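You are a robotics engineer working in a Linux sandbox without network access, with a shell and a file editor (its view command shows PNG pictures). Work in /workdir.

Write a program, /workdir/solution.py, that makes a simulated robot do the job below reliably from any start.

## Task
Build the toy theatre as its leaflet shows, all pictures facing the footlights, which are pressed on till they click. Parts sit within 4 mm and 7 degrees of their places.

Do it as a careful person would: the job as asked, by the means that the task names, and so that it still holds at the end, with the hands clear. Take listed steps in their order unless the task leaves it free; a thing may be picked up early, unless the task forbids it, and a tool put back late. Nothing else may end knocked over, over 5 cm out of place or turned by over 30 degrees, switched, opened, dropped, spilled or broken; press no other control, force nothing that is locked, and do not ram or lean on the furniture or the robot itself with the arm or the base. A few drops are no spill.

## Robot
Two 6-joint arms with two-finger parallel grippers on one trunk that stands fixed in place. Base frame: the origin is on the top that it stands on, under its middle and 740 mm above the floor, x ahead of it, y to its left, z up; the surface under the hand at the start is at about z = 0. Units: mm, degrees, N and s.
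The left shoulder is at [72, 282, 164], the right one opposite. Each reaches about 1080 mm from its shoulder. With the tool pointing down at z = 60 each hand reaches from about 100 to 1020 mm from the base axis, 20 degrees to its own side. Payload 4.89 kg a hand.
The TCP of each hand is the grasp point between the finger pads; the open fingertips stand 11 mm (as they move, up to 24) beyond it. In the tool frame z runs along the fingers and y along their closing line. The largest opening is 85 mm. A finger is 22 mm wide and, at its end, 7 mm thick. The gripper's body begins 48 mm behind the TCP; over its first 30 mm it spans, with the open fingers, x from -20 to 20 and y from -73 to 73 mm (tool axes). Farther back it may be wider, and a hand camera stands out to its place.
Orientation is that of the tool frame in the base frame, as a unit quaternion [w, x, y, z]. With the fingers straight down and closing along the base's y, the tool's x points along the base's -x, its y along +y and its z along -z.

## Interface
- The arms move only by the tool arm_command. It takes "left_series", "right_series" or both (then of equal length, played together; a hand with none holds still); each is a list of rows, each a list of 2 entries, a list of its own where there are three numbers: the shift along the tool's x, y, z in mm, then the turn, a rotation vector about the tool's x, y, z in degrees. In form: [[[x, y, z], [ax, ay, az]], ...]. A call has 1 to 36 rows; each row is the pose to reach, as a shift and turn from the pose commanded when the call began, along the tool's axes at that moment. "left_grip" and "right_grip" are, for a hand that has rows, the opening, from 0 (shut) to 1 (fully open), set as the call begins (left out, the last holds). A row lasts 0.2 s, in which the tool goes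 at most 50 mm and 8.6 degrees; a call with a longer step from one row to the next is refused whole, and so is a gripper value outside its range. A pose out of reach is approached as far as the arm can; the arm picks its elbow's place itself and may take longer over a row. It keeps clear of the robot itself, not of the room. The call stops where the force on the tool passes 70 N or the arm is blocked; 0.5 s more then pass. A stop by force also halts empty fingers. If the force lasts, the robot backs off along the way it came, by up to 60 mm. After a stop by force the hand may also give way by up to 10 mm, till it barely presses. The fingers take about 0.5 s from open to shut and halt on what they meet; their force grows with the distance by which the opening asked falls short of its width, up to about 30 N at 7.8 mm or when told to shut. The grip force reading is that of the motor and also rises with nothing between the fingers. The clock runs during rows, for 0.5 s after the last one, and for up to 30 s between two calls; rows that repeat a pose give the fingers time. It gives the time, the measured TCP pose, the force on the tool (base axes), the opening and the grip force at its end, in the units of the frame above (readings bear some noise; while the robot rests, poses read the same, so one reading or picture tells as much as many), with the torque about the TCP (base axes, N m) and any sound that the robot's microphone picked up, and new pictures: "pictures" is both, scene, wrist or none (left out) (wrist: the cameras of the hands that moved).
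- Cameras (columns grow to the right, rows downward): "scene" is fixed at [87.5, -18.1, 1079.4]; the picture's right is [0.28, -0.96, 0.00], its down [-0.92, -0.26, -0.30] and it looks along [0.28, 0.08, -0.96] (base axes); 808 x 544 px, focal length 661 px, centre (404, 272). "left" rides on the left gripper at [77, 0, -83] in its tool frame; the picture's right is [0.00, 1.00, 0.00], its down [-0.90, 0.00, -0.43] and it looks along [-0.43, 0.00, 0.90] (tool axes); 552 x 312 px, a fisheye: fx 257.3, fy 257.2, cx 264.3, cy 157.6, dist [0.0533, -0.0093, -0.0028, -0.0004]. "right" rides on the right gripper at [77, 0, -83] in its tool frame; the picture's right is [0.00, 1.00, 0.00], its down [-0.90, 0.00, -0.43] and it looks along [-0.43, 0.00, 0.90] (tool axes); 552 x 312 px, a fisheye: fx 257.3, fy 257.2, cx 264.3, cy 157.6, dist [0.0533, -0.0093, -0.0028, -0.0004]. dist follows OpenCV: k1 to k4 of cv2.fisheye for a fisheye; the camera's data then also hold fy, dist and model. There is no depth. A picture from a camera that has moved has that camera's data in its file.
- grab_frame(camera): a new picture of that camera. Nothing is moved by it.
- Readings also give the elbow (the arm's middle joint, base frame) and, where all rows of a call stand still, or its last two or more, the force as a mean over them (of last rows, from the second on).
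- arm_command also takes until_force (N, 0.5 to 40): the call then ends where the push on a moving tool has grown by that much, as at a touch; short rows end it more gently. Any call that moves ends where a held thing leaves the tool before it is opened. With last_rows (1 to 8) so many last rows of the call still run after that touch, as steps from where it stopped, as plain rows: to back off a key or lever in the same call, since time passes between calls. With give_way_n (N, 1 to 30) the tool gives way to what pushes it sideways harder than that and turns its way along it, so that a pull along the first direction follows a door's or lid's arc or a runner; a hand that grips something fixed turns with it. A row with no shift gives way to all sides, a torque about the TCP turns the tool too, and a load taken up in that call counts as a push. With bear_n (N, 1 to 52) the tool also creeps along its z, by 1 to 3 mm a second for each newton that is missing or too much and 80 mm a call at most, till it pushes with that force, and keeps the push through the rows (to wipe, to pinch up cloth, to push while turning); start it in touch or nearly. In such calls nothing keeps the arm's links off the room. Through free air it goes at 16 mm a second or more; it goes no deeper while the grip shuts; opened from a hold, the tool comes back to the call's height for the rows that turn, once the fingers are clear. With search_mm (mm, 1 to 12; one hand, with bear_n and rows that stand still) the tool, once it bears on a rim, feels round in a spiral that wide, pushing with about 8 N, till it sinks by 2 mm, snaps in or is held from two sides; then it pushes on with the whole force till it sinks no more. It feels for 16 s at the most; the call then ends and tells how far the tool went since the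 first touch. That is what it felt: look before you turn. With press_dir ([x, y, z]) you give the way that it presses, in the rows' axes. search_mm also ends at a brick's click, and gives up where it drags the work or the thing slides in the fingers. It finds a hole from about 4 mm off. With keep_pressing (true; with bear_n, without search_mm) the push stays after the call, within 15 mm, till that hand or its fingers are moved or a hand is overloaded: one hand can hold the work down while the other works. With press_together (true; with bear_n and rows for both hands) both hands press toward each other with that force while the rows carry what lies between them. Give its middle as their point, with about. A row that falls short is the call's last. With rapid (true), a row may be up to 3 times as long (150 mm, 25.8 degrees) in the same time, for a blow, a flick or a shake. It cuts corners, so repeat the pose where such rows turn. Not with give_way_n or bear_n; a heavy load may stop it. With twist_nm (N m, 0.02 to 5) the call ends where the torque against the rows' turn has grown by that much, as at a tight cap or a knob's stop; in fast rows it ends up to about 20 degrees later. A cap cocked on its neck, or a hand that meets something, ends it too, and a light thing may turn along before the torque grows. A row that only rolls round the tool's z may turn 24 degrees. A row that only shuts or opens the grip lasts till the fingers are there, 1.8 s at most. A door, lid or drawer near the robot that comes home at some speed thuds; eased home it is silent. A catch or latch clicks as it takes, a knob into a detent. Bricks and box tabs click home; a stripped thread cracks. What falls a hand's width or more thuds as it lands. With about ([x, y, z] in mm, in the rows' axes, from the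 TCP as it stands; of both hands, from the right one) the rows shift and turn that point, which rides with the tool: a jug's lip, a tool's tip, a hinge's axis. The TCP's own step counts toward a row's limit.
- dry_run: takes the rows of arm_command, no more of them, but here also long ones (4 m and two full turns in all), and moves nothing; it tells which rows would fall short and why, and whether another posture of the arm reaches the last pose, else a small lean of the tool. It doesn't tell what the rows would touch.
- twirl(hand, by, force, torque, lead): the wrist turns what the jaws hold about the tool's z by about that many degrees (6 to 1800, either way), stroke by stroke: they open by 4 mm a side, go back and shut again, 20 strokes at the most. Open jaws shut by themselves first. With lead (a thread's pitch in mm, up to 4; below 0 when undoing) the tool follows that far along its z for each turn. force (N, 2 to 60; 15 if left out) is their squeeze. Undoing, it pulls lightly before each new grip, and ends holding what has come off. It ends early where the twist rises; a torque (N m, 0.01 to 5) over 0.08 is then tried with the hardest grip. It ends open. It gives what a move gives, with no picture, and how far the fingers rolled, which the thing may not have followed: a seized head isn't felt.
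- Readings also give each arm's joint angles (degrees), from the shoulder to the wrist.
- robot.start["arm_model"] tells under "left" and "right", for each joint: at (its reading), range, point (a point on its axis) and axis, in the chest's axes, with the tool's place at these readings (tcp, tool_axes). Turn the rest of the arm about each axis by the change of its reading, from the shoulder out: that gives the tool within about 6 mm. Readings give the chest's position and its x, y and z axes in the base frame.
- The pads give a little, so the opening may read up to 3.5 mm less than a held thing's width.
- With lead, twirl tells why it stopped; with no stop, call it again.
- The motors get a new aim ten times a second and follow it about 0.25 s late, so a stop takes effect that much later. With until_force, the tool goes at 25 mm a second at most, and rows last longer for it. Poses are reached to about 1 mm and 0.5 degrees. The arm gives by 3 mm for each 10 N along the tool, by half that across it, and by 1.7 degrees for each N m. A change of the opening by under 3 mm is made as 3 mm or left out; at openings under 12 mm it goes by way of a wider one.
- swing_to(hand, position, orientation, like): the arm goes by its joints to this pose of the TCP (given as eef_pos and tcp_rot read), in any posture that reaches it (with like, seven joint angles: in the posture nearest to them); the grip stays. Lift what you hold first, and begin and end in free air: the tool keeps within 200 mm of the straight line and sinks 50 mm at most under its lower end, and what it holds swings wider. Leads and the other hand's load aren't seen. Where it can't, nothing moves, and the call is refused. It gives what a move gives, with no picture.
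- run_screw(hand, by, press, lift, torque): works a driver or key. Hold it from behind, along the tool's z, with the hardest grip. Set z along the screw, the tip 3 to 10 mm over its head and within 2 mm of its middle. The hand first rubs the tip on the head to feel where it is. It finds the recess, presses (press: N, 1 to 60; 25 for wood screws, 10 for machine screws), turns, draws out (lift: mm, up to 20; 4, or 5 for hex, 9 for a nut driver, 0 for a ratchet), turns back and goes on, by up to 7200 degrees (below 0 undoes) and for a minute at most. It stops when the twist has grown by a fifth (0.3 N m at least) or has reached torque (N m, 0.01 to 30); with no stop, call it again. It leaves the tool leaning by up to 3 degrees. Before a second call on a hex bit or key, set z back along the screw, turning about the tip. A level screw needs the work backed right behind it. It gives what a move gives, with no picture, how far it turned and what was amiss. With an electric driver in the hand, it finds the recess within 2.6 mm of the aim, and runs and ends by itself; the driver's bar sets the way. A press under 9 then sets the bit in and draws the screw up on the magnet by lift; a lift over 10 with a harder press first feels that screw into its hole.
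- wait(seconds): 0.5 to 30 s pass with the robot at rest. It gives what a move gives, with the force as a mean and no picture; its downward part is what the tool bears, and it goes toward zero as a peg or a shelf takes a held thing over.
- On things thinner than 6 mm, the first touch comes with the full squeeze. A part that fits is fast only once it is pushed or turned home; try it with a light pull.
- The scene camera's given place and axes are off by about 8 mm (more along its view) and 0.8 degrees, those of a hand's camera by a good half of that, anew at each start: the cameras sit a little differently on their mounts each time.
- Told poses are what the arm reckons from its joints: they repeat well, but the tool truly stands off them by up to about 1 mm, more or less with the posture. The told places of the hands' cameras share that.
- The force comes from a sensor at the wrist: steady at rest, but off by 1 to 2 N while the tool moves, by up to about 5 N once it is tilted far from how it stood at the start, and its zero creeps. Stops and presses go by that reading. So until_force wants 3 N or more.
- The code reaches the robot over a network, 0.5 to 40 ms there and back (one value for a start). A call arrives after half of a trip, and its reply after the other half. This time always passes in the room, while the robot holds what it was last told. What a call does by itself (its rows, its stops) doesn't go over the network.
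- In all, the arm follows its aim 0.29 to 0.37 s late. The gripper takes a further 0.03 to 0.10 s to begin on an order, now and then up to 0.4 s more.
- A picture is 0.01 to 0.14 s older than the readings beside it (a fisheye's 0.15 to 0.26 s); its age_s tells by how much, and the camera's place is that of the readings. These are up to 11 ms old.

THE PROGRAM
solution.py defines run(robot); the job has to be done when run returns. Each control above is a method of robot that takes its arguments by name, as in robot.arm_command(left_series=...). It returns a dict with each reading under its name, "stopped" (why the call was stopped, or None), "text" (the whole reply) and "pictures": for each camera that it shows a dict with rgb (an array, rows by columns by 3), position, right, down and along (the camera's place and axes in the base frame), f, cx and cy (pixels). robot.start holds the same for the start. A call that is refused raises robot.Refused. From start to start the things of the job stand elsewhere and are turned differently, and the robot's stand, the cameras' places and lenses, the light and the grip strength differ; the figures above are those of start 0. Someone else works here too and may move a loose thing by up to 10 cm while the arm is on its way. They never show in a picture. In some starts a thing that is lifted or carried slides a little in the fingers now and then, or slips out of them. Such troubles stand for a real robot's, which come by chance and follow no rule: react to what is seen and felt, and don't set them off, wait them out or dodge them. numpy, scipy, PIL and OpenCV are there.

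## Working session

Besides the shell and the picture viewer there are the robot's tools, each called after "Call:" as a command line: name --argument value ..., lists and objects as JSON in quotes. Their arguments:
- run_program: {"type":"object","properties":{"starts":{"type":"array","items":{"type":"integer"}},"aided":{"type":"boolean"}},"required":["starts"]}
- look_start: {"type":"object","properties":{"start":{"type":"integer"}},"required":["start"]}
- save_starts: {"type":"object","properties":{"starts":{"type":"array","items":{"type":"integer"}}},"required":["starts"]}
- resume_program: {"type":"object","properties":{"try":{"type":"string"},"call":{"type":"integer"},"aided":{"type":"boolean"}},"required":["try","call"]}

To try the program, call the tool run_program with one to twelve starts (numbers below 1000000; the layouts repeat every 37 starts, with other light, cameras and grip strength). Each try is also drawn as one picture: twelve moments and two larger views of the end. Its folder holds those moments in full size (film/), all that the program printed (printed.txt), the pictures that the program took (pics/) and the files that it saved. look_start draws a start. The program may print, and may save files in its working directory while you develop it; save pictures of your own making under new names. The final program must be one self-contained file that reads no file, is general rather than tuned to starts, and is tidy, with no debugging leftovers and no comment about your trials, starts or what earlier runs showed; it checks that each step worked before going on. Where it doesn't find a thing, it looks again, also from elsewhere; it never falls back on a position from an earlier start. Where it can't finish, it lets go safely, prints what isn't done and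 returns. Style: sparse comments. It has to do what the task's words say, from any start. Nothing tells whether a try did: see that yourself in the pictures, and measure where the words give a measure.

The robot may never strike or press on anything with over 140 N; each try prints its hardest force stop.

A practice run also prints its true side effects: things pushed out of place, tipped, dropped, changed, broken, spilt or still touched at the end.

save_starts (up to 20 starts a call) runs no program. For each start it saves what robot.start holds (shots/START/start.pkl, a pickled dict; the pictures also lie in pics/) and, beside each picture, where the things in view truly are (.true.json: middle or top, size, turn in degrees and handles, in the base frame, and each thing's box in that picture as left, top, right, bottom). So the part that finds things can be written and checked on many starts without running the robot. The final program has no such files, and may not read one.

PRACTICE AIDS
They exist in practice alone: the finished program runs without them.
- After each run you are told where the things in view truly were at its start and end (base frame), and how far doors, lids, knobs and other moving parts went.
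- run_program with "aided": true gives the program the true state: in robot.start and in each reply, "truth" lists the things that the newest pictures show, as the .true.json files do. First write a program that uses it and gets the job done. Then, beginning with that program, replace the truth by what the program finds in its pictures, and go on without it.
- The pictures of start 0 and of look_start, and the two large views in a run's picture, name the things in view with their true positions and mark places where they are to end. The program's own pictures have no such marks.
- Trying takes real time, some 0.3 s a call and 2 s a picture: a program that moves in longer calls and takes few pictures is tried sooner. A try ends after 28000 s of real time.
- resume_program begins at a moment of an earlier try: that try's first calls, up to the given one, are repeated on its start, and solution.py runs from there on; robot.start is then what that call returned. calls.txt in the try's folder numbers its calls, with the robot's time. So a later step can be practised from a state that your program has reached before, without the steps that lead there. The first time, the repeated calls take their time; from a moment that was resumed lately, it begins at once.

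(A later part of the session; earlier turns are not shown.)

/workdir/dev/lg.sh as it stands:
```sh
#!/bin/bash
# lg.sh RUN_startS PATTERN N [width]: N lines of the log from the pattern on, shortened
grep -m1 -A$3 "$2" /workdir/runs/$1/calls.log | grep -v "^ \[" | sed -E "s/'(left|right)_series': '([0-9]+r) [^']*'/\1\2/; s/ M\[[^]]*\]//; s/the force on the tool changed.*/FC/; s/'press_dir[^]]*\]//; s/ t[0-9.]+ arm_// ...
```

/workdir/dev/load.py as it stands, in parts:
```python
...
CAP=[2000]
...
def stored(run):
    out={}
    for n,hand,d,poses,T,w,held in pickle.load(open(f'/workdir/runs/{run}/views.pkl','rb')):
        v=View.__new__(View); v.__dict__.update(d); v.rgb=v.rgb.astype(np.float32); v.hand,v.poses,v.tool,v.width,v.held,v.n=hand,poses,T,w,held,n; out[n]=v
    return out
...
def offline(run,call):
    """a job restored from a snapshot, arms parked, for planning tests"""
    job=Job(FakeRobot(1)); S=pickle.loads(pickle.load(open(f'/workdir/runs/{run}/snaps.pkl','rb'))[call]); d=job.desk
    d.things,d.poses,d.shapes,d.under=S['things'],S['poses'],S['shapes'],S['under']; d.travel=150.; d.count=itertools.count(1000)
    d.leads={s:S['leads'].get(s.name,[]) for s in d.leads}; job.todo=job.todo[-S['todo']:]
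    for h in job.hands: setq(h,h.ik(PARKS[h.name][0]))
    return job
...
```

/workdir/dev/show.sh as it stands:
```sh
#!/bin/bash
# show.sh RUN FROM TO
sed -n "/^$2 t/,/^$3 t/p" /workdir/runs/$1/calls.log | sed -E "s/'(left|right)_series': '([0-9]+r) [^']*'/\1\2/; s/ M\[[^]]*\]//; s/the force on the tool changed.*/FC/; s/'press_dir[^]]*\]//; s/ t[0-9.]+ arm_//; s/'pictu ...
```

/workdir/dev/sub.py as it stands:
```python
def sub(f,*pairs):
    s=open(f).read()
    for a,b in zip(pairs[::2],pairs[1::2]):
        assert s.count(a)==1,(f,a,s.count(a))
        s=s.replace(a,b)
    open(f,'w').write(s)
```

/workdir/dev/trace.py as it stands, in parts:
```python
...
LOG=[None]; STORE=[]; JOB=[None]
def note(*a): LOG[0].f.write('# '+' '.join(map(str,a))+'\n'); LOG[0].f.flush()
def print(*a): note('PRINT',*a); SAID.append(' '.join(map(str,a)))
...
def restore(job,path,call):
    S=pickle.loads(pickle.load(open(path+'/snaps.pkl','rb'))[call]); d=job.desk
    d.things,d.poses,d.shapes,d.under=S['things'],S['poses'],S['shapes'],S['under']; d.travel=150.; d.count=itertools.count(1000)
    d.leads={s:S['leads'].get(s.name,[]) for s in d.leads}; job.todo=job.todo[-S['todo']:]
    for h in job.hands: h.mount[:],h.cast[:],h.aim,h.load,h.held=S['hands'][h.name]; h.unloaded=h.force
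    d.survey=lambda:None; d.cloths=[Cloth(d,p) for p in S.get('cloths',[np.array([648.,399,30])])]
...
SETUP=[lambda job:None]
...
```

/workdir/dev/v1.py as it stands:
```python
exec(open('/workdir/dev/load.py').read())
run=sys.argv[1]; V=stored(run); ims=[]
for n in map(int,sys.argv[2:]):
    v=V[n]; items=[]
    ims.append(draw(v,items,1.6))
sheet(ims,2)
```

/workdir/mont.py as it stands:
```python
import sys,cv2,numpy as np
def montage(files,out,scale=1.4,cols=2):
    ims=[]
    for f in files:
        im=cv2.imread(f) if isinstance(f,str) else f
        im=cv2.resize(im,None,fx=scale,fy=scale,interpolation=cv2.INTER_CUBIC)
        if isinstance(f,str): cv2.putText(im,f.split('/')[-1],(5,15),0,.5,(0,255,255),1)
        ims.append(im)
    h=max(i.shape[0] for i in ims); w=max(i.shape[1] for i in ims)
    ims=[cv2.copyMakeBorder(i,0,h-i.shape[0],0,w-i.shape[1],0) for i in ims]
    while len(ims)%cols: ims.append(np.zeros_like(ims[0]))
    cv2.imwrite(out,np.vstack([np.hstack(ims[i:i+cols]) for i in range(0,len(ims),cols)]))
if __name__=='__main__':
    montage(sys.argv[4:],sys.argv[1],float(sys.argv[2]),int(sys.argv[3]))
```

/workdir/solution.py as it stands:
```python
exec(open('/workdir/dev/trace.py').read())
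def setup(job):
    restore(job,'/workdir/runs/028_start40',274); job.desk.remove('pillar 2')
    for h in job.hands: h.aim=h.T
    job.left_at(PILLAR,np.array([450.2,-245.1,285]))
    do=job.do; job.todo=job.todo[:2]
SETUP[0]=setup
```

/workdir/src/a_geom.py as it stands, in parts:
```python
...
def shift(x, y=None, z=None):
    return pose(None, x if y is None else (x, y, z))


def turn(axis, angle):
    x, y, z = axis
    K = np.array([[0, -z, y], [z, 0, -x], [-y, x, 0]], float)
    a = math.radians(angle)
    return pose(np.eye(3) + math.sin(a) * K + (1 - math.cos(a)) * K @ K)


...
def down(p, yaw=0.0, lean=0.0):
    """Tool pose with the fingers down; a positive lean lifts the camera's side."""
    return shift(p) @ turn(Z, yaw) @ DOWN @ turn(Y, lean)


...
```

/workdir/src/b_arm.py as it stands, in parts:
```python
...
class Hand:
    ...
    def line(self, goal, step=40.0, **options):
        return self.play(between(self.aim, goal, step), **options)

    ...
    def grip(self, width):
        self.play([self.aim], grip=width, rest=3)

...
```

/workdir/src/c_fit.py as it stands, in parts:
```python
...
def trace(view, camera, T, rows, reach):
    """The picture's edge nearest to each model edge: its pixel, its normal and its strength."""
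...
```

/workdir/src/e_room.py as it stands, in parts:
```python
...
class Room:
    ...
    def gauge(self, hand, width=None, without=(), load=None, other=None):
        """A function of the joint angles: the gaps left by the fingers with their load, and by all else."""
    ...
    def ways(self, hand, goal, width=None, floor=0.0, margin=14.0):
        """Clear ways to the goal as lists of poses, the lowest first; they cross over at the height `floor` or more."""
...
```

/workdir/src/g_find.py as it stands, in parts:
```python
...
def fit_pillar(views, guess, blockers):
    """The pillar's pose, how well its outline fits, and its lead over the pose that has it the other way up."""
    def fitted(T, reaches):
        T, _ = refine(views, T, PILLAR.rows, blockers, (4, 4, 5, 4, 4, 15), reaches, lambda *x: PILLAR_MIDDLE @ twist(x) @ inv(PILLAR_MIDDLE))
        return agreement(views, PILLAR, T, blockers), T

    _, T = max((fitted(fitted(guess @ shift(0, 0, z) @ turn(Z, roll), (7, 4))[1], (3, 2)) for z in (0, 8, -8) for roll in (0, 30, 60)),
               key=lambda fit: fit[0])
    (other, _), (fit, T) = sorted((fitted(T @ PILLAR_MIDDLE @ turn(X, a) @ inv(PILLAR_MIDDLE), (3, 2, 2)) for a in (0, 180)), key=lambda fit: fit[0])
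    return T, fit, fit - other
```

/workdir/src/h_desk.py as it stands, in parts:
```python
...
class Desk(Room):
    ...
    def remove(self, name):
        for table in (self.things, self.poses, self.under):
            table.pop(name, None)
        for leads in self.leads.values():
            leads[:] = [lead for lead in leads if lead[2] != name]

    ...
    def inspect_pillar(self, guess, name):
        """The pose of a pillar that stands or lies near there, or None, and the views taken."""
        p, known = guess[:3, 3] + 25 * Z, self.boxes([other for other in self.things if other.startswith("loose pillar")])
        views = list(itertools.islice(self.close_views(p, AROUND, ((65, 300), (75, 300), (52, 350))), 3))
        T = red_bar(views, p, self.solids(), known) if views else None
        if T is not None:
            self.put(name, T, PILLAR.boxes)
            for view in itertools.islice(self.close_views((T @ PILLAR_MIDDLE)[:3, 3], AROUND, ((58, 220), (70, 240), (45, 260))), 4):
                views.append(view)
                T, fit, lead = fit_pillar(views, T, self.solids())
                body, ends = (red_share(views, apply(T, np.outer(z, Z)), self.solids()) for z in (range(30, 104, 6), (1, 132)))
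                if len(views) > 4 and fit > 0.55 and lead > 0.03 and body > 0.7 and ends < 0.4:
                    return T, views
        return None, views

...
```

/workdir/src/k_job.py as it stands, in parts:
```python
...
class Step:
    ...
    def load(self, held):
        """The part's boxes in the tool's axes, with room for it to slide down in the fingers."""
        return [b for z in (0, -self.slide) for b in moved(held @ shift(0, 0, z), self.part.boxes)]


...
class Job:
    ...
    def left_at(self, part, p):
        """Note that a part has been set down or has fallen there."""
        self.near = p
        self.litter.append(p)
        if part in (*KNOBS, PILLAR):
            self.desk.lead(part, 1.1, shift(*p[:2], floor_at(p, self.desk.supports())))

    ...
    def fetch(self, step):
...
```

```bash
cd /workdir && python dev/sum.py 030 -v; grep -v "^[0-9]\|^DRY" runs/030_start40/calls.log | cut -c1-130 | head -70; grep -c . runs/030_start40/calls.log
```

```text
40 1246s/163: p2@0: <thud> LOST@98 [the right hand was stopped on its way: s] 49 12 10 2 0 | heade@142: 53 24 0 [The theatre is built.]
# SNAP pillar 2 at call 0
# red_bar => T(448.2,-241.7,20.1|y-19.3 t1)
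# fit_pillar => [T(448.3,-241.2,12.4|y44.5 t1) 0.44 0.02]
# red_share => 0.92
# red_share => 1.00
# fit_pillar => [T(447.9,-241.1,20.8|y54.6 t2) 0.44 0.02]
# red_share => 0.91
# red_share => 0.60
# fit_pillar => [T(447.6,-241.8,16.2|y53.7 t2) 0.38 0.01]
# red_share => 0.87
# red_share => 0.83
# fit_pillar => [T(447.5,-241.5,16.9|y56.8 t2) 0.36 0.00]
# red_share => 0.86
# red_share => 0.86
# leads fo:(612,446)0.36,(86,500)0.22,(594,348)0.22,(672,330)0.16,(654,480)0.16,(622,324)0.15 fi:(202,356)0.83,(222,474)0.82,(462,
# red_bar => T(351.0,-268.1,4.1|y135.7 t1)
# fit_pillar => [T(349.6,-265.8,6.5|y148.7 t1) 0.44 0.03]
# red_share => 0.96
# red_share => 0.50
# fit_pillar => [T(348.8,-266.5,-1.5|y-119.4 t2) 0.47 0.02]
# red_share => 0.89
# red_share => 1.00
# fit_pillar => [T(348.7,-266.6,-3.5|y-28.0 t2) 0.45 0.01]
# red_share => 0.88
# red_share => 1.00
# fit_pillar => [T(349.1,-266.7,-3.7|y-24.7 t2) 0.43 0.01]
# red_share => 0.87
# red_share => 1.00
# leads fo:(612,446)0.36,(86,500)0.22,(594,348)0.22,(672,330)0.16,(654,480)0.16,(622,324)0.15 fi:(202,356)0.83,(222,474)0.82,(462,
# red_bar => T(321.4,-240.3,11.9|y-115.0 t4)
# fit_pillar => [T(319.8,-243.1,-0.1|y-137.8 t1) 0.44 0.00]
# red_share => 0.94
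# red_share => 0.75
# fit_pillar => [T(320.4,-243.6,6.5|y-121.0 t1) 0.44 0.01]
# red_share => 0.92
# red_share => 0.60
# fit_pillar => [T(320.3,-243.3,6.1|y-121.4 t1) 0.41 0.01]
# red_share => 0.90
# red_share => 0.67
# fit_pillar => [T(322.8,-241.9,138.0|y-49.6 t178) 0.42 0.01]
# red_share => 0.88
# red_share => 0.71
# red_bar => T(281.4,-206.1,12.3|y-88.8 t24)
# fit_pillar => [T(280.9,-207.8,10.9|y-57.5 t25) 0.33 0.02]
# red_share => 0.89
# red_share => 0.50
# fit_pillar => [T(280.1,-203.2,1.5|y-26.9 t27) 0.34 0.02]
# red_share => 0.85
# red_share => 1.00
# fit_pillar => [T(279.8,-202.5,-8.2|y-27.1 t26) 0.41 0.00]
# red_share => 0.83
# red_share => 0.75
# fit_pillar => [T(279.7,-202.5,-8.2|y-26.8 t26) 0.38 0.00]
# red_share => 0.81
# red_share => 0.75
# red_bar => T(264.1,-193.7,23.8|y-92.6 t21)
# fit_pillar => [T(261.3,-239.8,143.8|y-51.0 t160) 0.39 0.01]
# red_share => 0.91
# red_share => 0.33
# fit_pillar => [T(262.1,-237.6,143.2|y-76.4 t162) 0.38 0.01]
# red_share => 0.90
# red_share => 0.62
# fit_pillar => [T(261.7,-234.6,135.9|y-78.2 t163) 0.41 0.02]
# red_share => 0.89
# red_share => 0.50
# fit_pillar => [T(261.5,-237.2,143.6|y-78.0 t162) 0.38 0.00]
# red_share => 0.92
# red_share => 0.73
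# red_bar => T(298.6,-250.0,20.5|y90.9 t15)
# fit_pillar => [T(297.3,-250.0,20.5|y126.7 t15) 0.34 0.00]
344
```

```bash
cd /workdir && python dev/v1.py 030_start40 $(python - <<'E'
exec(open('dev/load.py').read())
print(*list(stored('030_start40'))[:4])
E
); dev/lg.sh 030_start40 "SNAP pillar 2" 6 200
```

```text
# SNAP pillar 2 at call 0
1 {right14r, P} -> [399.3, -245.9, 235.1] w18.0 F0.6 
2 {right14r, P} -> [449.6, -195.2, 235.8] w18.0 F0.7 
3 {right21r} -> [451.3, -284.5, 235.9] w18.0 F0.7 
4 {right5r, P} -> [449.5, -295.7, 235.4] w18.0 F0.6 
# red_bar => T(448.2,-241.7,20.1|y-19.3 t1)
5 {right14r, P} -> [418.4, -242.4, 198.2] w18.0 F-0.2 
```

View /workdir/tmp/a.png

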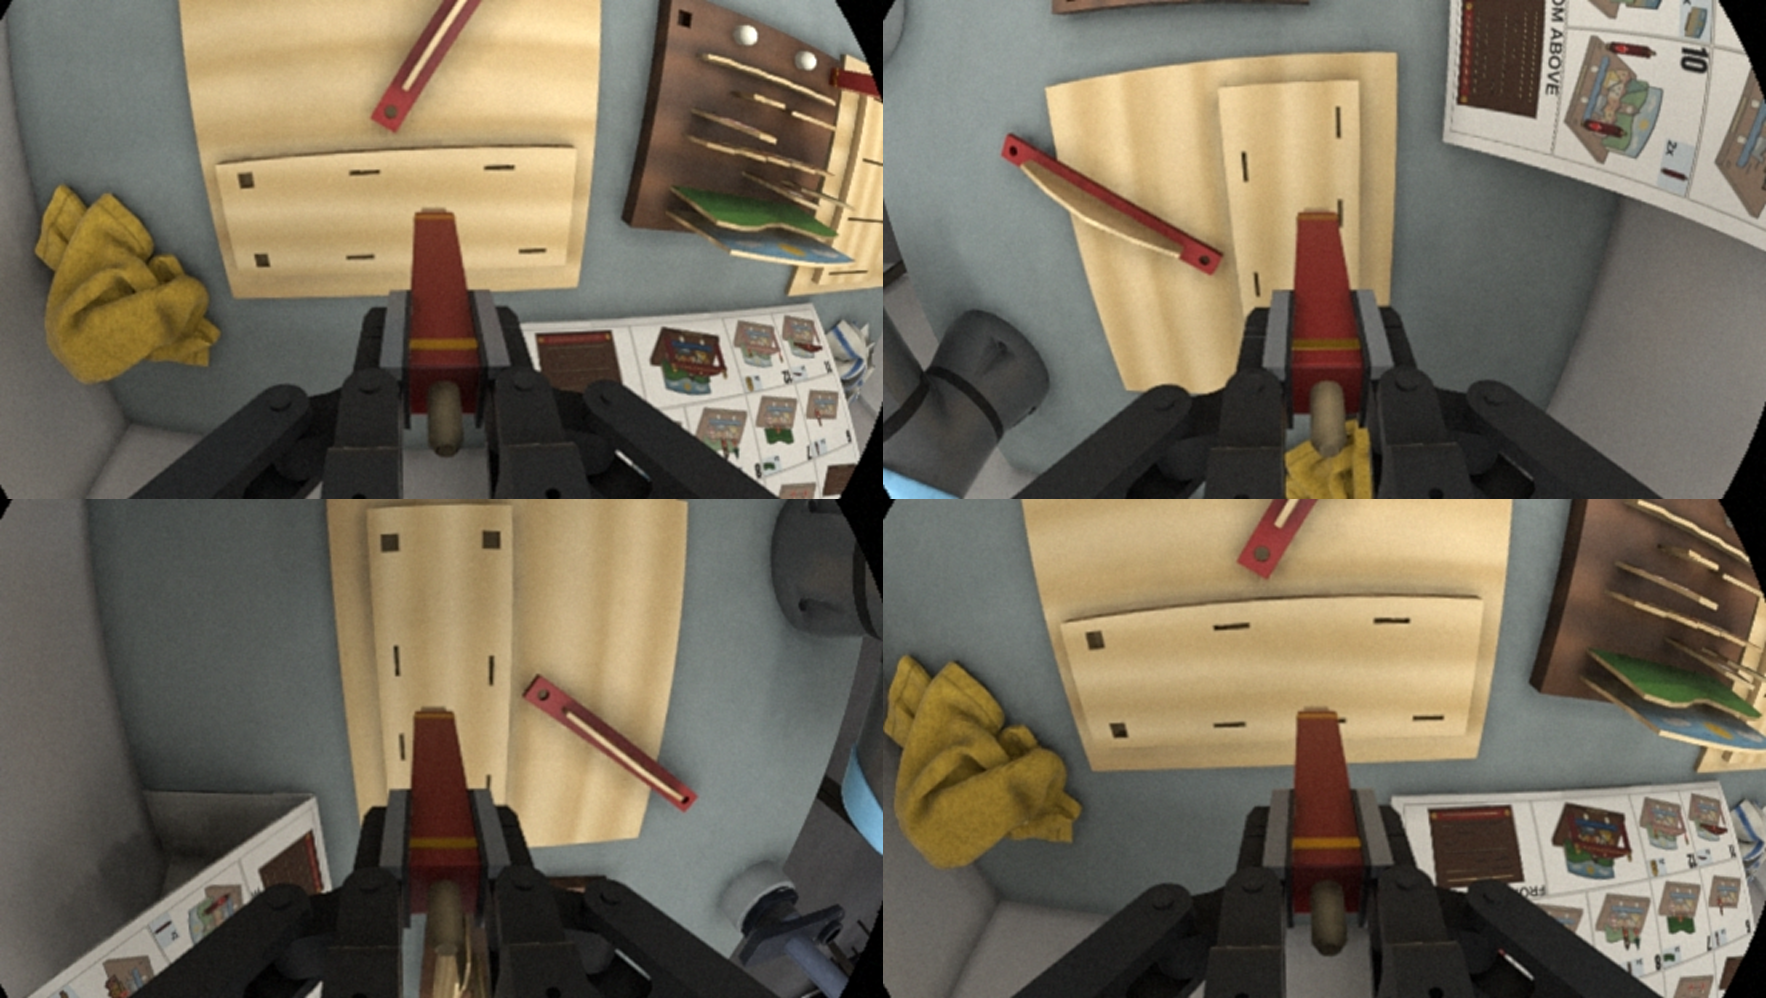

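```bash
cd /workdir && dev/show.sh 030_start40 98 143 130 | grep -v "^# leads" | head -90
```

```text
98 {right21r} -> [466.1, -200.1, 236.5] w0.0 F0.3 heard: thud ;  the held thing left the tool; the commanded pose is now the measu
# PRINT pillar 2: the right hand was stopped on its way:  the held thing left the tool; the commanded pose is now the measured one
# > back_off
99 {right8r, P} -> [413.7, -173.9, 236.4] w0.0 F0.7 
100 {right14r, P} -> [463.7, -124.3, 236.3] w0.0 F0.6 
101 {right21r} -> [464.8, -212.2, 236.5] w0.0 F0.3 
102 {right5r, P} -> [464.0, -224.6, 235.9] w0.0 F0.5 
# red_bar => T(466.3,-185.4,21.5|y-75.1 t8)
103 {right14r, P} -> [437.6, -194.4, 200.0] w0.0 F0.4 
# fit_pillar => [T(466.8,-190.7,21.6|y-63.2 t0) 0.96 0.01]
# red_share => 0.94
# red_share => 0.00
104 {right14r, P} -> [468.8, -163.3, 199.6] w0.0 F0.2 
# fit_pillar => [T(466.8,-190.7,21.7|y-63.4 t0) 0.96 0.02]
# red_share => 0.94
# red_share => 0.00
105 {right21r} -> [469.0, -217.7, 199.5] w0.0 F0.1 
106 {right5r, P} -> [468.3, -224.8, 200.2] w0.0 F-0.3 
# fit_pillar => [T(466.8,-190.7,21.9|y-63.5 t0) 0.97 0.02]
# red_share => 0.95
# red_share => 0.00
107 {right14r, P} -> [499.4, -193.9, 200.1] w0.0 F0.3 
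# fit_pillar => [T(466.8,-190.6,21.8|y-63.7 t0) 0.97 0.02]
# red_share => 0.96
# red_share => 0.00
108 {right21r} -> [414.3, -271.1, 291.2] w0.0 F-0.2 
109 {right3r} -> [400.0, -279.8, 300.3] w0.0 F0.9 
110 {left7r, P} -> [274.3, 338.8, 203.7] w14.0 F0.0 
111 {left5r, P} -> [366.2, 268.2, 203.3] w14.0 F0.4 
112 {left8r, P} -> [136.5, 282.7, 204.3] w14.0 F0.1 
113 {left11r, P} -> [366.3, 493.6, 203.3] w14.0 F0.3 
114 {left21r} -> [215.9, 569.2, 212.6] w14.0 F0.3 
115 {left16r, P} -> [150.8, 565.5, 191.6] w14.0 F0.1 
116 {left21r} -> [399.7, 408.9, 248.5] w14.0 F0.1 
117 {left16r, P} -> [365.9, 43.2, 204.1] w14.0 F0.5 
118 {left10r} -> [419.8, 380.3, 299.7] w14.0 F0.1 
119 {right6r, P} -> [501.4, -311.9, 212.9] w0.0 F0.6 
120 {right14r, P} -> [551.3, -261.2, 213.1] w0.0 F1.2 
121 {right22r} -> [553.0, -354.5, 213.2] w0.0 F1.1 
122 {right4r, P} -> [552.6, -362.3, 213.0] w0.0 F0.9 
# red_bar => T(475.9,-194.0,173.2|y-12.7 t170)
123 {right14r, P} -> [433.9, -191.3, 220.9] w0.0 F0.3 
# fit_pillar => [T(476.1,-191.7,169.4|y-64.6 t173) 0.56 0.01]
# red_share => 0.72
# red_share => 0.00
124 {right14r, P} -> [465.0, -160.7, 221.5] w0.0 F0.1 
# fit_pillar => [T(467.0,-191.0,21.4|y-63.2 t0) 0.94 0.05]
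# red_share => 0.71
# red_share => 0.00
# find pillar => [T(467.0,-191.0,21.4|y-63.2 t0) loose pillar 1011]
125 {right6r, g0.4, P} -> [467.1, -191.1, 201.0] w33.8 F0.4 
# refine 1v T(467.0,-191.0,21.4|y-63.2 t0) => [T(466.7,-190.7,21.4|y-62.1 t0) 0.99]
# > take right pillar 2 loose pillar 1011 T(466.7,-190.7,125.4|y117.9 t180)
126 {right1r} -> [466.8, -190.2, 201.1] w33.8 F0.7 
127 {right16r, uf8} -> [466.6, -190.2, 124.9] w33.8 F1.1 
128 {right1r} -> [466.6, -190.2, 125.1] w33.8 F1.4 
129 {right4r, g0.0} -> [467.1, -191.2, 125.0] w18.0 F1.2 
130 {right6r} -> [466.3, -190.7, 178.3] w18.0 F0.5 
# > insert right pillar 2
131 {right13r, P} -> [313.1, -49.2, 285.6] w18.0 F0.1 
# refit . stage => 0.88
132 {right2r} -> [273.4, -49.5, 285.4] w18.0 F-0.1 
133 {right28r, uf10, P} -> [273.5, -49.3, 159.2] w18.0 F0.3 
#    err [-0.2, 0.5, 48.6, -0.0, 0.2, -0.1]
# refit . stage => 0.95
134 {right1r} -> [278.8, -50.0, 157.0] w18.0 F0.6 
135 {right20r, uf16} -> [279.2, -49.4, 123.0] w18.0 F11.2 
#    err [5.5, 0.0, 12.4, -0.1, 0.2, -0.1]
136 {right1r} -> [278.1, -50.0, 126.9] w18.0 F0.1 
137 {right1r} -> [273.2, -48.9, 127.0] w18.0 F0.2 
138 {right11r, uf4} -> [273.0, -49.2, 120.5] w18.0 F0.6  FC
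#    err [-0.7, 0.0, 10.5, -0.0, 0.2, -0.1]
139 {right18r, , 'bear_n': 4} -> [273.3, -49.0, 111.7] w18.0 F1.2 
#    err [-0.4, 0.0, 1.7, -0.1, 0.2, -0.1]
140 {right4r, uf5} -> [273.3, -49.3, 110.3] w18.0 F1.0  FC
#    err [-0.4, -0.1, 0.3, -0.0, 0.2, -0.1]
141 {right4r, g0.37} -> [273.3, -49.3, 110.3] w31.7 F0.5 
142 {right8r, P} -> [273.1, -49.4, 188.1] w31.7 F0.7 
# refit . stage => 0.91
# refine 1v T(272.7,-49.5,7.0|y-3.8 t0) => [T(272.2,-50.6,7.0|y-3.9 t1) 0.75]
# confirm right pillar 2 => True
# PRINT pillar 2: in place
# SNAP header at call 142
143 {right11r, P} -> [264.2, -235.5, 115.2] w31.7 F1.3 
```

```bash
cd /workdir && python - <<'E'
exec(open('/workdir/dev/sub.py').read())
sub('src/g_find.py','''    (other, _), (fit, T) = sorted((fitted(T @ PILLAR_MIDDLE @ turn(X, a) @ inv(PILLAR_MIDDLE), (3, 2, 2)) for a in (0, 180)), key=lambda fit: fit[0])
    return T, fit, fit - other
''','''    both = [fitted(T @ PILLAR_MIDDLE @ turn(X, a) @ inv(PILLAR_MIDDLE), (3, 2, 2)) for a in (0, 180)]
    (other, _), (fit, T) = sorted(((fit + 0.03 * T[2, 2] ** 3, T) for fit, T in both), key=lambda fit: fit[0])
    return T, fit, fit - other
''','''and its lead over the pose that has it the other way up."""''','''and its lead over the reverse pose; it cannot stand on its peg."""''')
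E
sed -i 's/job.todo=job.todo\[:2\]/job.todo=job.todo[:1]; print("w",job.rig.right.width)/' solution.py
```

```text
(no output)
```

Call:
resume_program --try "028_start40" --call 346

```text
start 40: the program ran to its end; ended at 1859 s after 519 calls; force stops 0; side effects: none; picture: runs/031_start40/film.png
truly, at the start (base frame, mm): theatre stage middle [358.0, 44.0, 14.0], turned -94.0 degrees; waves panel middle [291.0, 279.0, 27.0], turned -90.0 degrees; sailing boat figure middle [403.0, -293.0, 44.0], turned -88.0 degrees; whale figure middle [400.0, -194.0, 37.0], turned -88.0 degrees; lighthouse figure middle [471.0, -231.0, 58.0], turned -88.0 degrees; houses panel middle [361.0, 279.0, 41.0], turned -90.0 degrees; fir tree figure middle [473.0, -301.0, 59.0], turned -88.0 degrees; clock tower figure middle [469.0, -161.0, 60.0], turned -88.0 degrees; hills panel middle [431.0, 279.0, 54.0], turned -90.0 degrees; sky panel middle [503.0, 279.0, 68.0], turned -90.0 degrees; pillar middle [406.0, -388.0, 77.0], turned -88.0 degrees; finial middle [203.0, 356.0, 16.0], turned -9.0 degrees; pillar middle [476.0, -386.0, 77.0], turned -88.0 degrees; finial middle [222.0, 475.0, 16.0], turned 34.0 degrees; theatre header middle [277.0, -220.0, 30.0], turned -33.0 degrees; footlight middle [154.0, 324.0, 9.0], turned 163.0 degrees
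truly, at the end (base frame, mm): theatre stage middle [358.0, 43.0, 14.0], turned -94.0 degrees; waves panel middle [306.0, 47.0, 25.0], turned -94.0 degrees; sailing boat figure middle [332.0, 85.0, 42.0], turned -94.0 degrees; whale figure middle [326.0, 19.0, 35.0], turned -94.0 degrees; lighthouse figure middle [348.0, -20.0, 56.0], turned -94.0 degrees; houses panel middle [372.0, 42.0, 39.0], turned -94.0 degrees; fir tree figure middle [395.0, 101.0, 57.0], turned -94.0 degrees; clock tower figure middle [394.0, 46.0, 58.0], turned -94.0 degrees; hills panel middle [418.0, 39.0, 52.0], turned -94.0 degrees; sky panel middle [435.0, 38.0, 66.0], turned -94.0 degrees; pillar middle [286.0, 146.0, 75.0], turned -93.0 degrees; finial middle [203.0, 356.0, 16.0], turned -9.0 degrees; pillar middle [274.0, -49.0, 75.0], turned -4.0 degrees; finial middle [222.0, 475.0, 16.0], turned 34.0 degrees; theatre header middle [276.0, -220.0, 30.0], turned -32.0 degrees; footlight middle [281.0, 88.0, 29.0], turned -66.0 degrees
ght hand was stopped on its way: stopped in row 5 (right hand): the held thing left the tool; the commanded pose is now the measured one | The theatre is built.
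```

```bash
cd /workdir; dev/show.sh 031_start40 1 143 130 | grep -v "^# leads" | head -70
```

```text
1 {right8r, P} -> [400.1, -244.7, 236.0] w18.0 F0.3 
2 {right14r, P} -> [450.4, -193.8, 236.0] w18.0 F-0.4 
3 {right22r} -> [452.2, -287.5, 236.3] w18.0 F-0.1 
4 {right4r, P} -> [450.0, -295.0, 236.2] w18.0 F-0.6 
# red_bar => T(449.9,-241.9,20.0|y-119.6 t0)
5 {right14r, P} -> [418.9, -242.2, 198.8] w18.0 F1.3 
# fit_pillar => [T(450.4,-240.8,19.0|y-137.1 t1) 0.46 0.07]
# red_share => 0.94
# red_share => 0.75
6 {right14r, P} -> [450.1, -211.4, 198.7] w18.0 F0.4 
# fit_pillar => [T(450.6,-241.5,19.7|y-121.3 t1) 0.46 0.07]
# red_share => 0.94
# red_share => 0.80
7 {right21r} -> [449.7, -265.6, 198.2] w18.0 F0.6 
8 {right5r, P} -> [449.5, -272.5, 199.3] w18.0 F0.6 
# fit_pillar => [T(449.8,-241.0,15.8|y-36.0 t1) 0.42 0.08]
# red_share => 0.88
# red_share => 1.00
9 {right20r, P} -> [427.8, -220.3, 198.8] w18.0 F0.6 
# fit_pillar => [T(449.7,-240.6,15.4|y40.9 t2) 0.41 0.07]
# red_share => 0.86
# red_share => 1.00
10 {right8r, P} -> [299.3, -267.1, 222.4] w18.0 F0.8 
11 {right14r, P} -> [350.3, -217.6, 222.4] w18.0 F0.3 
12 {right22r} -> [351.2, -310.9, 222.3] w18.0 F0.5 
13 {right4r, P} -> [349.5, -318.6, 222.5] w18.0 F0.7 
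# red_bar => T(350.9,-265.2,4.0|y170.5 t1)
14 {right14r, P} -> [319.7, -264.8, 183.1] w18.0 F0.8 
# fit_pillar => [T(349.8,-263.5,3.4|y-136.0 t1) 0.49 0.07]
# red_share => 0.96
# red_share => 0.75
15 {right14r, P} -> [350.3, -234.5, 182.8] w18.0 F0.3 
# fit_pillar => [T(349.4,-264.0,5.1|y-126.2 t2) 0.48 0.07]
# red_share => 0.92
# red_share => 0.40
16 {right21r} -> [349.6, -289.5, 183.4] w18.0 F1.3 
17 {right5r, P} -> [350.5, -295.9, 182.6] w18.0 F0.3 
# fit_pillar => [T(349.3,-263.9,4.9|y-126.5 t2) 0.45 0.06]
# red_share => 0.92
# red_share => 0.33
18 {right20r, P} -> [328.4, -243.6, 182.8] w18.0 F0.5 
# fit_pillar => [T(349.5,-263.3,13.0|y-46.8 t2) 0.44 0.06]
# red_share => 0.98
# red_share => 0.79
19 {right8r, P} -> [265.5, -246.2, 222.2] w18.0 F0.7 
20 {right14r, P} -> [316.2, -195.2, 222.6] w18.0 F0.6 
21 {right22r} -> [317.2, -289.0, 223.0] w18.0 F0.4 
22 {right4r, P} -> [315.5, -296.6, 222.6] w18.0 F-0.6 
# red_bar => T(316.7,-227.2,24.5|y-90.2 t23)
23 {right14r, P} -> [286.1, -252.8, 198.3] w18.0 F0.3 
# fit_pillar => [T(316.5,-226.1,21.1|y-62.6 t20) 0.38 0.05]
# red_share => 0.96
# red_share => 0.50
24 {right14r, P} -> [316.0, -221.9, 198.2] w18.0 F0.0 
# fit_pillar => [T(316.5,-226.1,20.4|y-62.4 t20) 0.36 0.05]
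# red_share => 0.90
# red_share => 0.50
25 {right21r} -> [316.5, -277.5, 197.7] w18.0 F0.8 
26 {right5r, P} -> [316.2, -283.1, 198.5] w18.0 F0.6 
# fit_pillar => [T(316.7,-226.2,20.3|y-61.5 t20) 0.39 0.06]
# red_share => 0.92
# red_share => 0.60
27 {right20r, P} -> [294.8, -231.4, 198.1] w18.0 F0.3 
# fit_pillar => [T(316.4,-230.9,25.1|y-59.2 t18) 0.36 0.05]
# red_share => 0.92
# red_share => 0.80
28 {right8r, P} -> [209.5, -212.1, 221.7] w18.0 F1.3 
29 {right14r, P} -> [260.0, -161.0, 222.2] w18.0 F0.7 
30 {right22r} -> [261.6, -255.7, 223.1] w18.0 F0.1 
31 {right4r, P} -> [259.4, -262.4, 222.3] w18.0 F0.2 
```

```bash
cd /workdir && n=$(grep "left the tool" runs/031_start40/calls.log | head -1 | cut -d' ' -f1); dev/show.sh 031_start40 $n 999 130 | grep -v "^# leads" | tail -n 60; echo $n
```

```text
267 {right5r, P} -> [356.0, -318.2, 222.6] w0.0 F1.1 heard: thud ;  the held thing left the tool; the commanded pose is now the me
# PRINT pillar 2: the right hand was stopped on its way:  the held thing left the tool; the commanded pose is now the measured one
# > back_off
268 {right14r, P} -> [305.3, -268.3, 222.4] w0.0 F0.4 
269 {right14r, P} -> [355.7, -217.5, 222.5] w0.0 F-0.3 
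270 {right22r} -> [356.4, -310.4, 222.6] w0.0 F0.4 
271 {right4r, P} -> [356.2, -318.6, 222.6] w0.0 F0.0 
# red_bar => T(356.1,-320.7,36.2|y-163.9 t2)
272 {right14r, P} -> [323.2, -321.5, 214.5] w0.0 F-0.1 
# fit_pillar => [T(356.2,-324.2,25.6|y179.0 t0) 0.84 0.06]
# red_share => 0.61
# red_share => 0.60
273 {right14r, P} -> [353.9, -290.2, 215.2] w0.0 F-0.4 
# fit_pillar => [T(356.2,-324.1,8.5|y180.0 t0) 0.97 0.09]
# red_share => 0.71
# red_share => 0.00
# find pillar => [T(356.2,-324.1,8.5|y180.0 t0) loose pillar 1040]
274 {right3r, g0.4, P} -> [356.9, -324.1, 188.5] w33.8 F0.8 
# refine 1v T(356.2,-324.1,8.5|y180.0 t0) => [T(355.9,-323.7,8.5|y-179.7 t0) 0.97]
# > take right pillar 2 loose pillar 1040 T(355.8,-323.9,112.5|y90.3 t180)
275 {right1r} -> [355.4, -323.7, 188.5] w33.8 F0.6 
276 {right16r, uf8} -> [356.1, -324.0, 112.7] w33.8 F0.2 
277 {right1r} -> [356.0, -324.0, 112.7] w33.8 F0.2 
278 {right4r, g0.0} -> [356.0, -324.0, 112.7] w18.0 F0.6 
279 {right6r} -> [355.5, -323.7, 165.7] w18.0 F-0.5 
# > insert right pillar 2
280 {right17r, P} -> [312.7, -49.8, 285.2] w18.0 F0.1 
# refit . stage => 0.84
281 {right3r} -> [271.8, -50.0, 285.7] w18.0 F0.1 
282 {right28r, uf10, P} -> [272.2, -49.5, 159.3] w18.0 F0.7 
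#    err [-0.1, 0.1, 48.1, 0.0, 0.1, -0.2]
# refit . stage => 0.97
283 {right1r} -> [278.6, -49.6, 157.6] w18.0 F0.1 
284 {right1r} -> [278.4, -49.6, 157.5] w18.0 F-0.2 
285 {right20r, uf16} -> [278.8, -48.2, 125.4] w18.0 F1.4  FC
#    err [5.9, 1.2, 14.2, 0.1, -0.0, 0.2]
286 {right1r} -> [278.4, -49.6, 129.4] w18.0 F0.0 
287 {right1r} -> [273.0, -48.6, 129.2] w18.0 F0.1 
288 {right11r, uf4} -> [272.7, -49.0, 123.3] w18.0 F1.1  FC
#    err [-0.4, -0.2, 10.9, -0.0, 0.1, 0.2]
289 {right18r, , 'bear_n': 4} -> [272.7, -49.0, 115.1] w18.0 F0.7 
#    err [-0.2, -0.2, 2.7, 0.0, -0.0, 0.2]
290 {right4r, uf5} -> [273.1, -49.1, 112.3] w18.0 F0.9  FC
#    err [0.2, -0.2, -0.1, 0.0, -0.0, 0.2]
291 {right4r, g0.37} -> [273.1, -49.1, 112.3] w31.7 F0.7 
292 {right8r, P} -> [272.8, -49.2, 188.1] w31.7 F0.7 
# refit . stage => 0.92
# refine 1v T(273.0,-49.5,7.0|y-3.6 t0) => [T(272.6,-50.8,7.0|y-3.7 t1) 0.80]
# confirm right pillar 2 => True
# PRINT pillar 2: in place
# PRINT The theatre is built.
293 {right8r} -> [398.7, -280.9, 300.2] w31.7 F0.5 
267
```

```bash
cd /workdir && python - <<'E'
exec(open('/workdir/dev/sub.py').read())
sub('src/h_desk.py','body > 0.7 and ends','body > 0.55 and ends')
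E
cat > dev/drop.py <<'E'
# practice drops: take the part, carry it to a spot, let it fall, and let the job recover it
exec(open('/workdir/dev/trace.py').read())
def drops(job,cases,cap=420):
    d=job.desk; step=job.todo[0]
    for p,yaw,lean in cases:
        CAP[0]=LOG[0].t-LOG[0].start.get('time',0)+cap if LOG[0].t else cap
        try:
            hand=next((h for h in job.hands if h.load),None)
            if hand is None:
                job.fetch(step); hand=next(h for h in job.hands if h.load)
            G=next(G for G in (down(np.add(p,(0,0,up)),yaw+a,lean*s) for up in (0,25,50) for a,s in((0,1),(180,-1))) if d.go(hand,G))
            hand.load=[]; hand.grip(40); note('DROPPED',p,yaw,lean)
            hand.line(shift(0,0,110)@hand.aim); job.left_at(step.part,hand.T[:3,3]+(30,30,0))
        except Lost as e: note('REAL SLIP'); job.left_at(step.part,e.where)
        job.do(step); print('ok',round(LOG[0].t))
E
cat > solution.py <<'E'
exec(open('/workdir/dev/drop.py').read())
def setup(job):
    restore(job,'/workdir/runs/028_start40',274); job.desk.remove('pillar 2')
    for h in job.hands: h.aim=h.T
    h=job.rig.right; assert h.width>15
    h.held=inv(shift(0,0,80)@down((0,0,0),90)@shift(0,0,-24)); h.load=job.todo[0].load(h.held)
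    job.build=lambda: drops(job,[((400,-340,110),90,-40),((330,-130,110),0,-40),((400,-200,120),-60,-40),((200,-20,110),-90,-40),((460,-330,120),180,-40)])
SETUP[0]=setup
E
```

```text
(no output)
```

Call:
resume_program --try "028_start40" --call 346

```text
start 40: the program ran to its end; ended at 634 s after 0 calls; force stops 0; side effects: th pillar1 is still touched; picture: runs/032_start40/film.png
truly, at the start (base frame, mm): theatre stage middle [358.0, 44.0, 14.0], turned -94.0 degrees; waves panel middle [291.0, 279.0, 27.0], turned -90.0 degrees; sailing boat figure middle [403.0, -293.0, 44.0], turned -88.0 degrees; whale figure middle [400.0, -194.0, 37.0], turned -88.0 degrees; lighthouse figure middle [471.0, -231.0, 58.0], turned -88.0 degrees; houses panel middle [361.0, 279.0, 41.0], turned -90.0 degrees; fir tree figure middle [473.0, -301.0, 59.0], turned -88.0 degrees; clock tower figure middle [469.0, -161.0, 60.0], turned -88.0 degrees; hills panel middle [431.0, 279.0, 54.0], turned -90.0 degrees; sky panel middle [503.0, 279.0, 68.0], turned -90.0 degrees; pillar middle [406.0, -388.0, 77.0], turned -88.0 degrees; finial middle [203.0, 356.0, 16.0], turned -9.0 degrees; pillar middle [476.0, -386.0, 77.0], turned -88.0 degrees; finial middle [222.0, 475.0, 16.0], turned 34.0 degrees; theatre header middle [277.0, -220.0, 30.0], turned -33.0 degrees; footlight middle [154.0, 324.0, 9.0], turned 163.0 degrees
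truly, at the end (base frame, mm): theatre stage middle [357.0, 43.0, 14.0], turned -94.0 degrees; waves panel middle [306.0, 47.0, 25.0], turned -94.0 degrees; sailing boat figure middle [332.0, 85.0, 42.0], turned -94.0 degrees; whale figure middle [325.0, 19.0, 35.0], turned -94.0 degrees; lighthouse figure middle [347.0, -20.0, 56.0], turned -94.0 degrees; houses panel middle [371.0, 42.0, 39.0], turned -94.0 degrees; fir tree figure middle [395.0, 100.0, 57.0], turned -94.0 degrees; clock tower figure middle [393.0, 45.0, 58.0], turned -94.0 degrees; hills panel middle [417.0, 38.0, 52.0], turned -94.0 degrees; sky panel middle [434.0, 38.0, 66.0], turned -94.0 degrees; pillar middle [286.0, 146.0, 75.0], turned -94.0 degrees; finial middle [203.0, 356.0, 16.0], turned -9.0 degrees; pillar middle [260.0, -82.0, 259.0], turned 176.0 degrees; finial middle [222.0, 475.0, 16.0], turned 34.0 degrees; theatre header middle [276.0, -220.0, 30.0], turned -32.0 degrees; footlight middle [280.0, 88.0, 29.0], turned -66.0 degrees
^^^^^^^^^^^^^^^^^^^^^^^^^^^^^^^^^^^^^^^^^^^^^^^^
  File "<string>", line 11, in drops
StopIteration
```

```bash
cd /workdir; python dev/sum.py 032 -v; grep  "^# \(DROP\|find\|> take\|> set\|PRINT\|confirm\|red_bar\|fit_pillar\|REAL\)\|Error" runs/032_start40/calls.log | cut -c1-130 | head -70
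```

```text
40 0s/0: CRASH
```

```bash
cd /workdir && cat runs/032_start40/calls.log | cut -c1-150 | head -20; python - <<'E'
exec(open('dev/load.py').read())
job=offline('028_start40',274); d=job.desk; d.remove('pillar 2'); h=job.rig.right
h.held=inv(shift(0,0,80)@down((0,0,0),90)@shift(0,0,-24)); h.load=job.todo[0].load(h.held); h.rig.last['right_width']=18
g=d.gauge(h)
print(h.limits)
for p,yaw,lean in [((400,-340,110),90,-40),((330,-130,110),0,-40),((400,-200,120),-60,-40),((200,-20,110),-90,-40),((460,-330,120),180,-40)]:
  for up in (0,50):
    for a,s in((0,1),(180,-1)):
        G=down(np.add(p,(0,0,up)),yaw+a,lean*s); q=h.ik(G); print(p,up,a,None if q is None else (q.round(),np.round(g(q))), next(d.ways(h,G),None) is not None)
E
```

```text
# NOWAY right T(400.0,-340.0,110.0|y-90.0 t140)
# NOWAY right T(400.0,-340.0,110.0|y90.0 t140)
# NOWAY right T(400.0,-340.0,135.0|y-90.0 t140)
# NOWAY right T(400.0,-340.0,135.0|y90.0 t140)
# NOWAY right T(400.0,-340.0,160.0|y-90.0 t140)
# NOWAY right T(400.0,-340.0,160.0|y90.0 t140)
# Traceback (most recent call last):
  File "<string>", line 78, in run
  File "/workdir/src/k_job.py", line 345, in run
    job.build()
    ~~~~~~~~~^^
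  File "solution.py", line 7, in <lambda>
    job.build=lambda: drops(job,[((400,-340,110),90,-40),((330,-130,110),0,-40),((400,-200,120),-60,-40),((200,-20,110),-90,-40),((460,-330,120),180,-
                      ~~~~~^^^^^^^^^^^^^^^^^^^^^^^^^^^^^^^^^^^^^^^^^^^^^^^^^^^^^^^^^^^^^^^^^^^^^^^^^^^^^^^^^^^^^^^^^^^^^^^^^^^^^^^^^^^^^^^^^^^^^^^^^^^
  File "<string>", line 11, in drops
StopIteration

[[-167.  167.]
 [ -92.  109.]
 [   5.  161.]
 [ -63.  270.]
 [-167.  167.]
 [-172.  172.]]
(400, -340, 110) 0 0 (array([ -35.,  -10.,  139.,  103.,   58., -133.]), array([ -7., -14.])) False
(400, -340, 110) 0 180 (array([-35., -10., 139., 103.,  58.,  47.]), array([ -7., -14.])) False
(400, -340, 110) 50 0 (array([ -35.,  -16.,  134.,   92.,   58., -133.]), array([ 30., -14.])) False
(400, -340, 110) 50 180 (array([-35., -16., 134.,  92.,  58.,  47.]), array([ 30., -14.])) False
(330, -130, 110) 0 0 (array([ 43.,   2., 150., 183., 116.,  36.]), array([-3., 63.])) False
(330, -130, 110) 0 180 (array([  43.,    2.,  150.,  183.,  116., -144.]), array([-3., 66.])) False
(330, -130, 110) 50 0 (array([ 43.,  -9., 147., 169., 116.,  36.]), array([30., 67.])) True
(330, -130, 110) 50 180 (array([  43.,   -9.,  147.,  169.,  116., -144.]), array([30., 66.])) True
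(400, -200, 120) 0 0 (array([ 36.,   5., 129., 129., 130.,  98.]), array([-7., 34.])) False
(400, -200, 120) 0 180 (array([ 36.,   5., 129., 129., 130., -82.]), array([-7., 25.])) False
(400, -200, 120) 50 0 (array([ 36.,  -0., 125., 120., 130.,  98.]), array([40., 34.])) True
(400, -200, 120) 50 180 (array([ 36.,  -0., 125., 120., 130., -82.]), array([40., 25.])) True
(200, -20, 110) 0 0 (array([ 62.,  20., 102.,  86., 107., 158.]), array([ 3., 59.])) True
(200, -20, 110) 0 180 (array([ 62.,  20., 102.,  86., 107., -22.]), array([ 3., 48.])) True
(200, -20, 110) 50 0 (array([ 62.,  17.,  98.,  78., 107., 158.]), array([53., 72.])) True
(200, -20, 110) 50 180 (array([ 62.,  17.,  98.,  78., 107., -22.]), array([53., 48.])) True
(460, -330, 120) 0 0 None False
(460, -330, 120) 0 180 (array([ -5.,  18., 102.,  81.,  93.,  -4.]), array([-1., 51.])) True
(460, -330, 120) 50 0 None False
(460, -330, 120) 50 180 (array([-5., 15., 98., 73., 93., -4.]), array([42., 51.])) True
```

```bash
cd /workdir && sed -i 's/for up in (0,25,50) for a,s in((0,1),(180,-1))/for b in (0,30,-30,60,-60,90) for up in (0,25) for a,s in((b,1),(b+180,-1))/' dev/drop.py && sed -i 's/\[((400,-340,110).*\])$/[((400,-290,125),90,-40),((330,-130,125),0,-40),((400,-200,135),-60,-40),((200,-20,115),-90,-40),((440,-330,130),180,-40)])/' solution.py && tail -3 solution.py
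```

```text
    h.held=inv(shift(0,0,80)@down((0,0,0),90)@shift(0,0,-24)); h.load=job.todo[0].load(h.held)
    job.build=lambda: drops(job,[((400,-290,125),90,-40),((330,-130,125),0,-40),((400,-200,135),-60,-40),((200,-20,115),-90,-40),((440,-330,130),180,-40)])
SETUP[0]=setup
```

Call:
resume_program --try "028_start40" --call 346

```text
start 40: the program ran to its end; ended at 1260 s after 256 calls; force stops 0; side effects: none; picture: runs/033_start40/film.png
truly, at the start (base frame, mm): theatre stage middle [358.0, 44.0, 14.0], turned -94.0 degrees; waves panel middle [291.0, 279.0, 27.0], turned -90.0 degrees; sailing boat figure middle [403.0, -293.0, 44.0], turned -88.0 degrees; whale figure middle [400.0, -194.0, 37.0], turned -88.0 degrees; lighthouse figure middle [471.0, -231.0, 58.0], turned -88.0 degrees; houses panel middle [361.0, 279.0, 41.0], turned -90.0 degrees; fir tree figure middle [473.0, -301.0, 59.0], turned -88.0 degrees; clock tower figure middle [469.0, -161.0, 60.0], turned -88.0 degrees; hills panel middle [431.0, 279.0, 54.0], turned -90.0 degrees; sky panel middle [503.0, 279.0, 68.0], turned -90.0 degrees; pillar middle [406.0, -388.0, 77.0], turned -88.0 degrees; finial middle [203.0, 356.0, 16.0], turned -9.0 degrees; pillar middle [476.0, -386.0, 77.0], turned -88.0 degrees; finial middle [222.0, 475.0, 16.0], turned 34.0 degrees; theatre header middle [277.0, -220.0, 30.0], turned -33.0 degrees; footlight middle [154.0, 324.0, 9.0], turned 163.0 degrees
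truly, at the end (base frame, mm): theatre stage middle [357.0, 44.0, 14.0], turned -94.0 degrees; waves panel middle [306.0, 48.0, 25.0], turned -94.0 degrees; sailing boat figure middle [332.0, 86.0, 42.0], turned -94.0 degrees; whale figure middle [325.0, 20.0, 35.0], turned -94.0 degrees; lighthouse figure middle [345.0, -19.0, 56.0], turned -94.0 degrees; houses panel middle [371.0, 43.0, 39.0], turned -94.0 degrees; fir tree figure middle [395.0, 101.0, 57.0], turned -94.0 degrees; clock tower figure middle [394.0, 46.0, 58.0], turned -94.0 degrees; hills panel middle [417.0, 39.0, 52.0], turned -94.0 degrees; sky panel middle [437.0, 38.0, 66.0], turned -94.0 degrees; pillar middle [287.0, 147.0, 75.0], turned -94.0 degrees; finial middle [203.0, 356.0, 16.0], turned -9.0 degrees; pillar middle [273.0, -48.0, 75.0], turned 86.0 degrees; finial middle [222.0, 475.0, 16.0], turned 34.0 degrees; theatre header middle [276.0, -220.0, 30.0], turned -32.0 degrees; footlight middle [281.0, 89.0, 29.0], turned -67.0 degrees
ok 708 | ok 938 | ok 1061 | ok 1158 | ok 1258 | The theatre is built.
```

```bash
cd /workdir; python dev/sum.py 033 -v; grep  "^# \(DROP\|find\|> take\|> set\|PRINT\|confirm\|red_bar\|fit_pillar\|REAL\)\|Error" runs/033_start40/calls.log | cut -c1-130 | head -70
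```

```text
40 1260s/195: p2@3: 48 13 0 [ok 708] | p2@39: R 48 14 13 13 13 S 0 [ok 938] | p2@96: 48 14 0 [ok 1061] <thud> | p2@133: 48 13 0 [ok 1158] | p2@169: 48 13 11 2 0 [ok 1258] [The theatre is built.]
# DROPPED (400, -290, 125) 90 -40
# red_bar => T(399.0,-255.3,38.4|y90.7 t91)
# fit_pillar => [T(398.4,-253.9,30.8|y6.5 t90) 0.79 0.09]
# fit_pillar => [T(398.6,-253.9,30.6|y5.9 t90) 0.79 0.12]
# find pillar => [T(398.6,-253.9,30.6|y5.9 t90) loose pillar 1001]
# > take right pillar 2 loose pillar 1001 T(399.4,-346.3,51.3|y91.3 t150)
# confirm right pillar 2 => True
# PRINT ok 708
# > take left pillar 2 pillar 2 T(272.0,-50.0,111.0|y86.2 t180)
# DROPPED (330, -130, 125) 0 -40
# red_bar => T(384.3,-103.7,14.4|y-14.2 t91)
# fit_pillar => [T(384.5,-102.7,9.0|y94.5 t90) 0.78 0.11]
# fit_pillar => [T(384.5,-102.7,8.7|y117.7 t90) 0.80 0.12]
# find pillar => [T(384.5,-102.7,8.7|y117.7 t90) loose pillar 1003]
# > take right pillar 2 loose pillar 1003 T(358.4,-97.0,36.9|y-13.1 t180)
# > set_aside right pillar 0
# red_bar => T(365.5,-407.6,21.8|y120.4 t90)
# fit_pillar => [T(365.8,-408.4,17.4|y62.0 t90) 0.85 0.07]
# fit_pillar => [T(365.8,-408.5,17.5|y44.2 t90) 0.86 0.07]
# find pillar => [T(365.8,-408.5,17.5|y44.2 t90) loose pillar 1005]
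# > take right pillar 2 loose pillar 1005 T(316.4,-322.5,33.1|y-60.7 t130)
# confirm right pillar 2 => True
# PRINT ok 938
# > take left pillar 2 pillar 2 T(271.0,-49.3,111.0|y85.9 t180)
# DROPPED (400, -200, 135) -60 -40
# red_bar => T(403.3,-239.8,45.6|y-51.9 t104)
# fit_pillar => [T(405.0,-240.5,36.6|y-140.2 t98) 0.79 0.07]
# fit_pillar => [T(405.1,-240.5,36.4|y-140.3 t98) 0.81 0.08]
# find pillar => [T(405.1,-240.5,36.4|y-140.3 t98) loose pillar 1007]
# > take right pillar 2 loose pillar 1007 T(341.7,-165.5,40.5|y-61.6 t131)
# confirm right pillar 2 => True
# PRINT ok 1061
# > take left pillar 2 pillar 2 T(270.7,-49.4,111.0|y86.0 t180)
# DROPPED (200, -20, 115) -90 -40
# red_bar => T(228.5,23.6,14.4|y64.2 t91)
# fit_pillar => [T(173.9,-91.3,8.6|y-10.5 t90) 0.87 0.12]
# fit_pillar => [T(173.7,-91.8,8.4|y57.7 t90) 0.87 0.11]
# find pillar => [T(173.7,-91.8,8.4|y57.7 t90) loose pillar 1009]
# > take right pillar 2 loose pillar 1009 T(216.2,-4.9,27.3|y-115.4 t140)
# confirm right pillar 2 => True
# PRINT ok 1158
# > take left pillar 2 pillar 2 T(271.1,-49.1,111.0|y86.0 t180)
# DROPPED (440, -330, 130) 180 -40
# red_bar => T(415.7,-237.6,52.7|y36.7 t108)
# fit_pillar => [T(313.7,-316.7,17.3|y53.1 t81) 0.80 0.06]
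# fit_pillar => [T(313.3,-317.0,17.1|y55.1 t81) 0.80 0.06]
# find pillar => [T(313.3,-317.0,17.1|y55.1 t81) loose pillar 1011]
# > take right pillar 2 loose pillar 1011 T(391.2,-253.1,39.8|y-167.7 t114)
# confirm right pillar 2 => True
# PRINT ok 1258
# PRINT The theatre is built.
```

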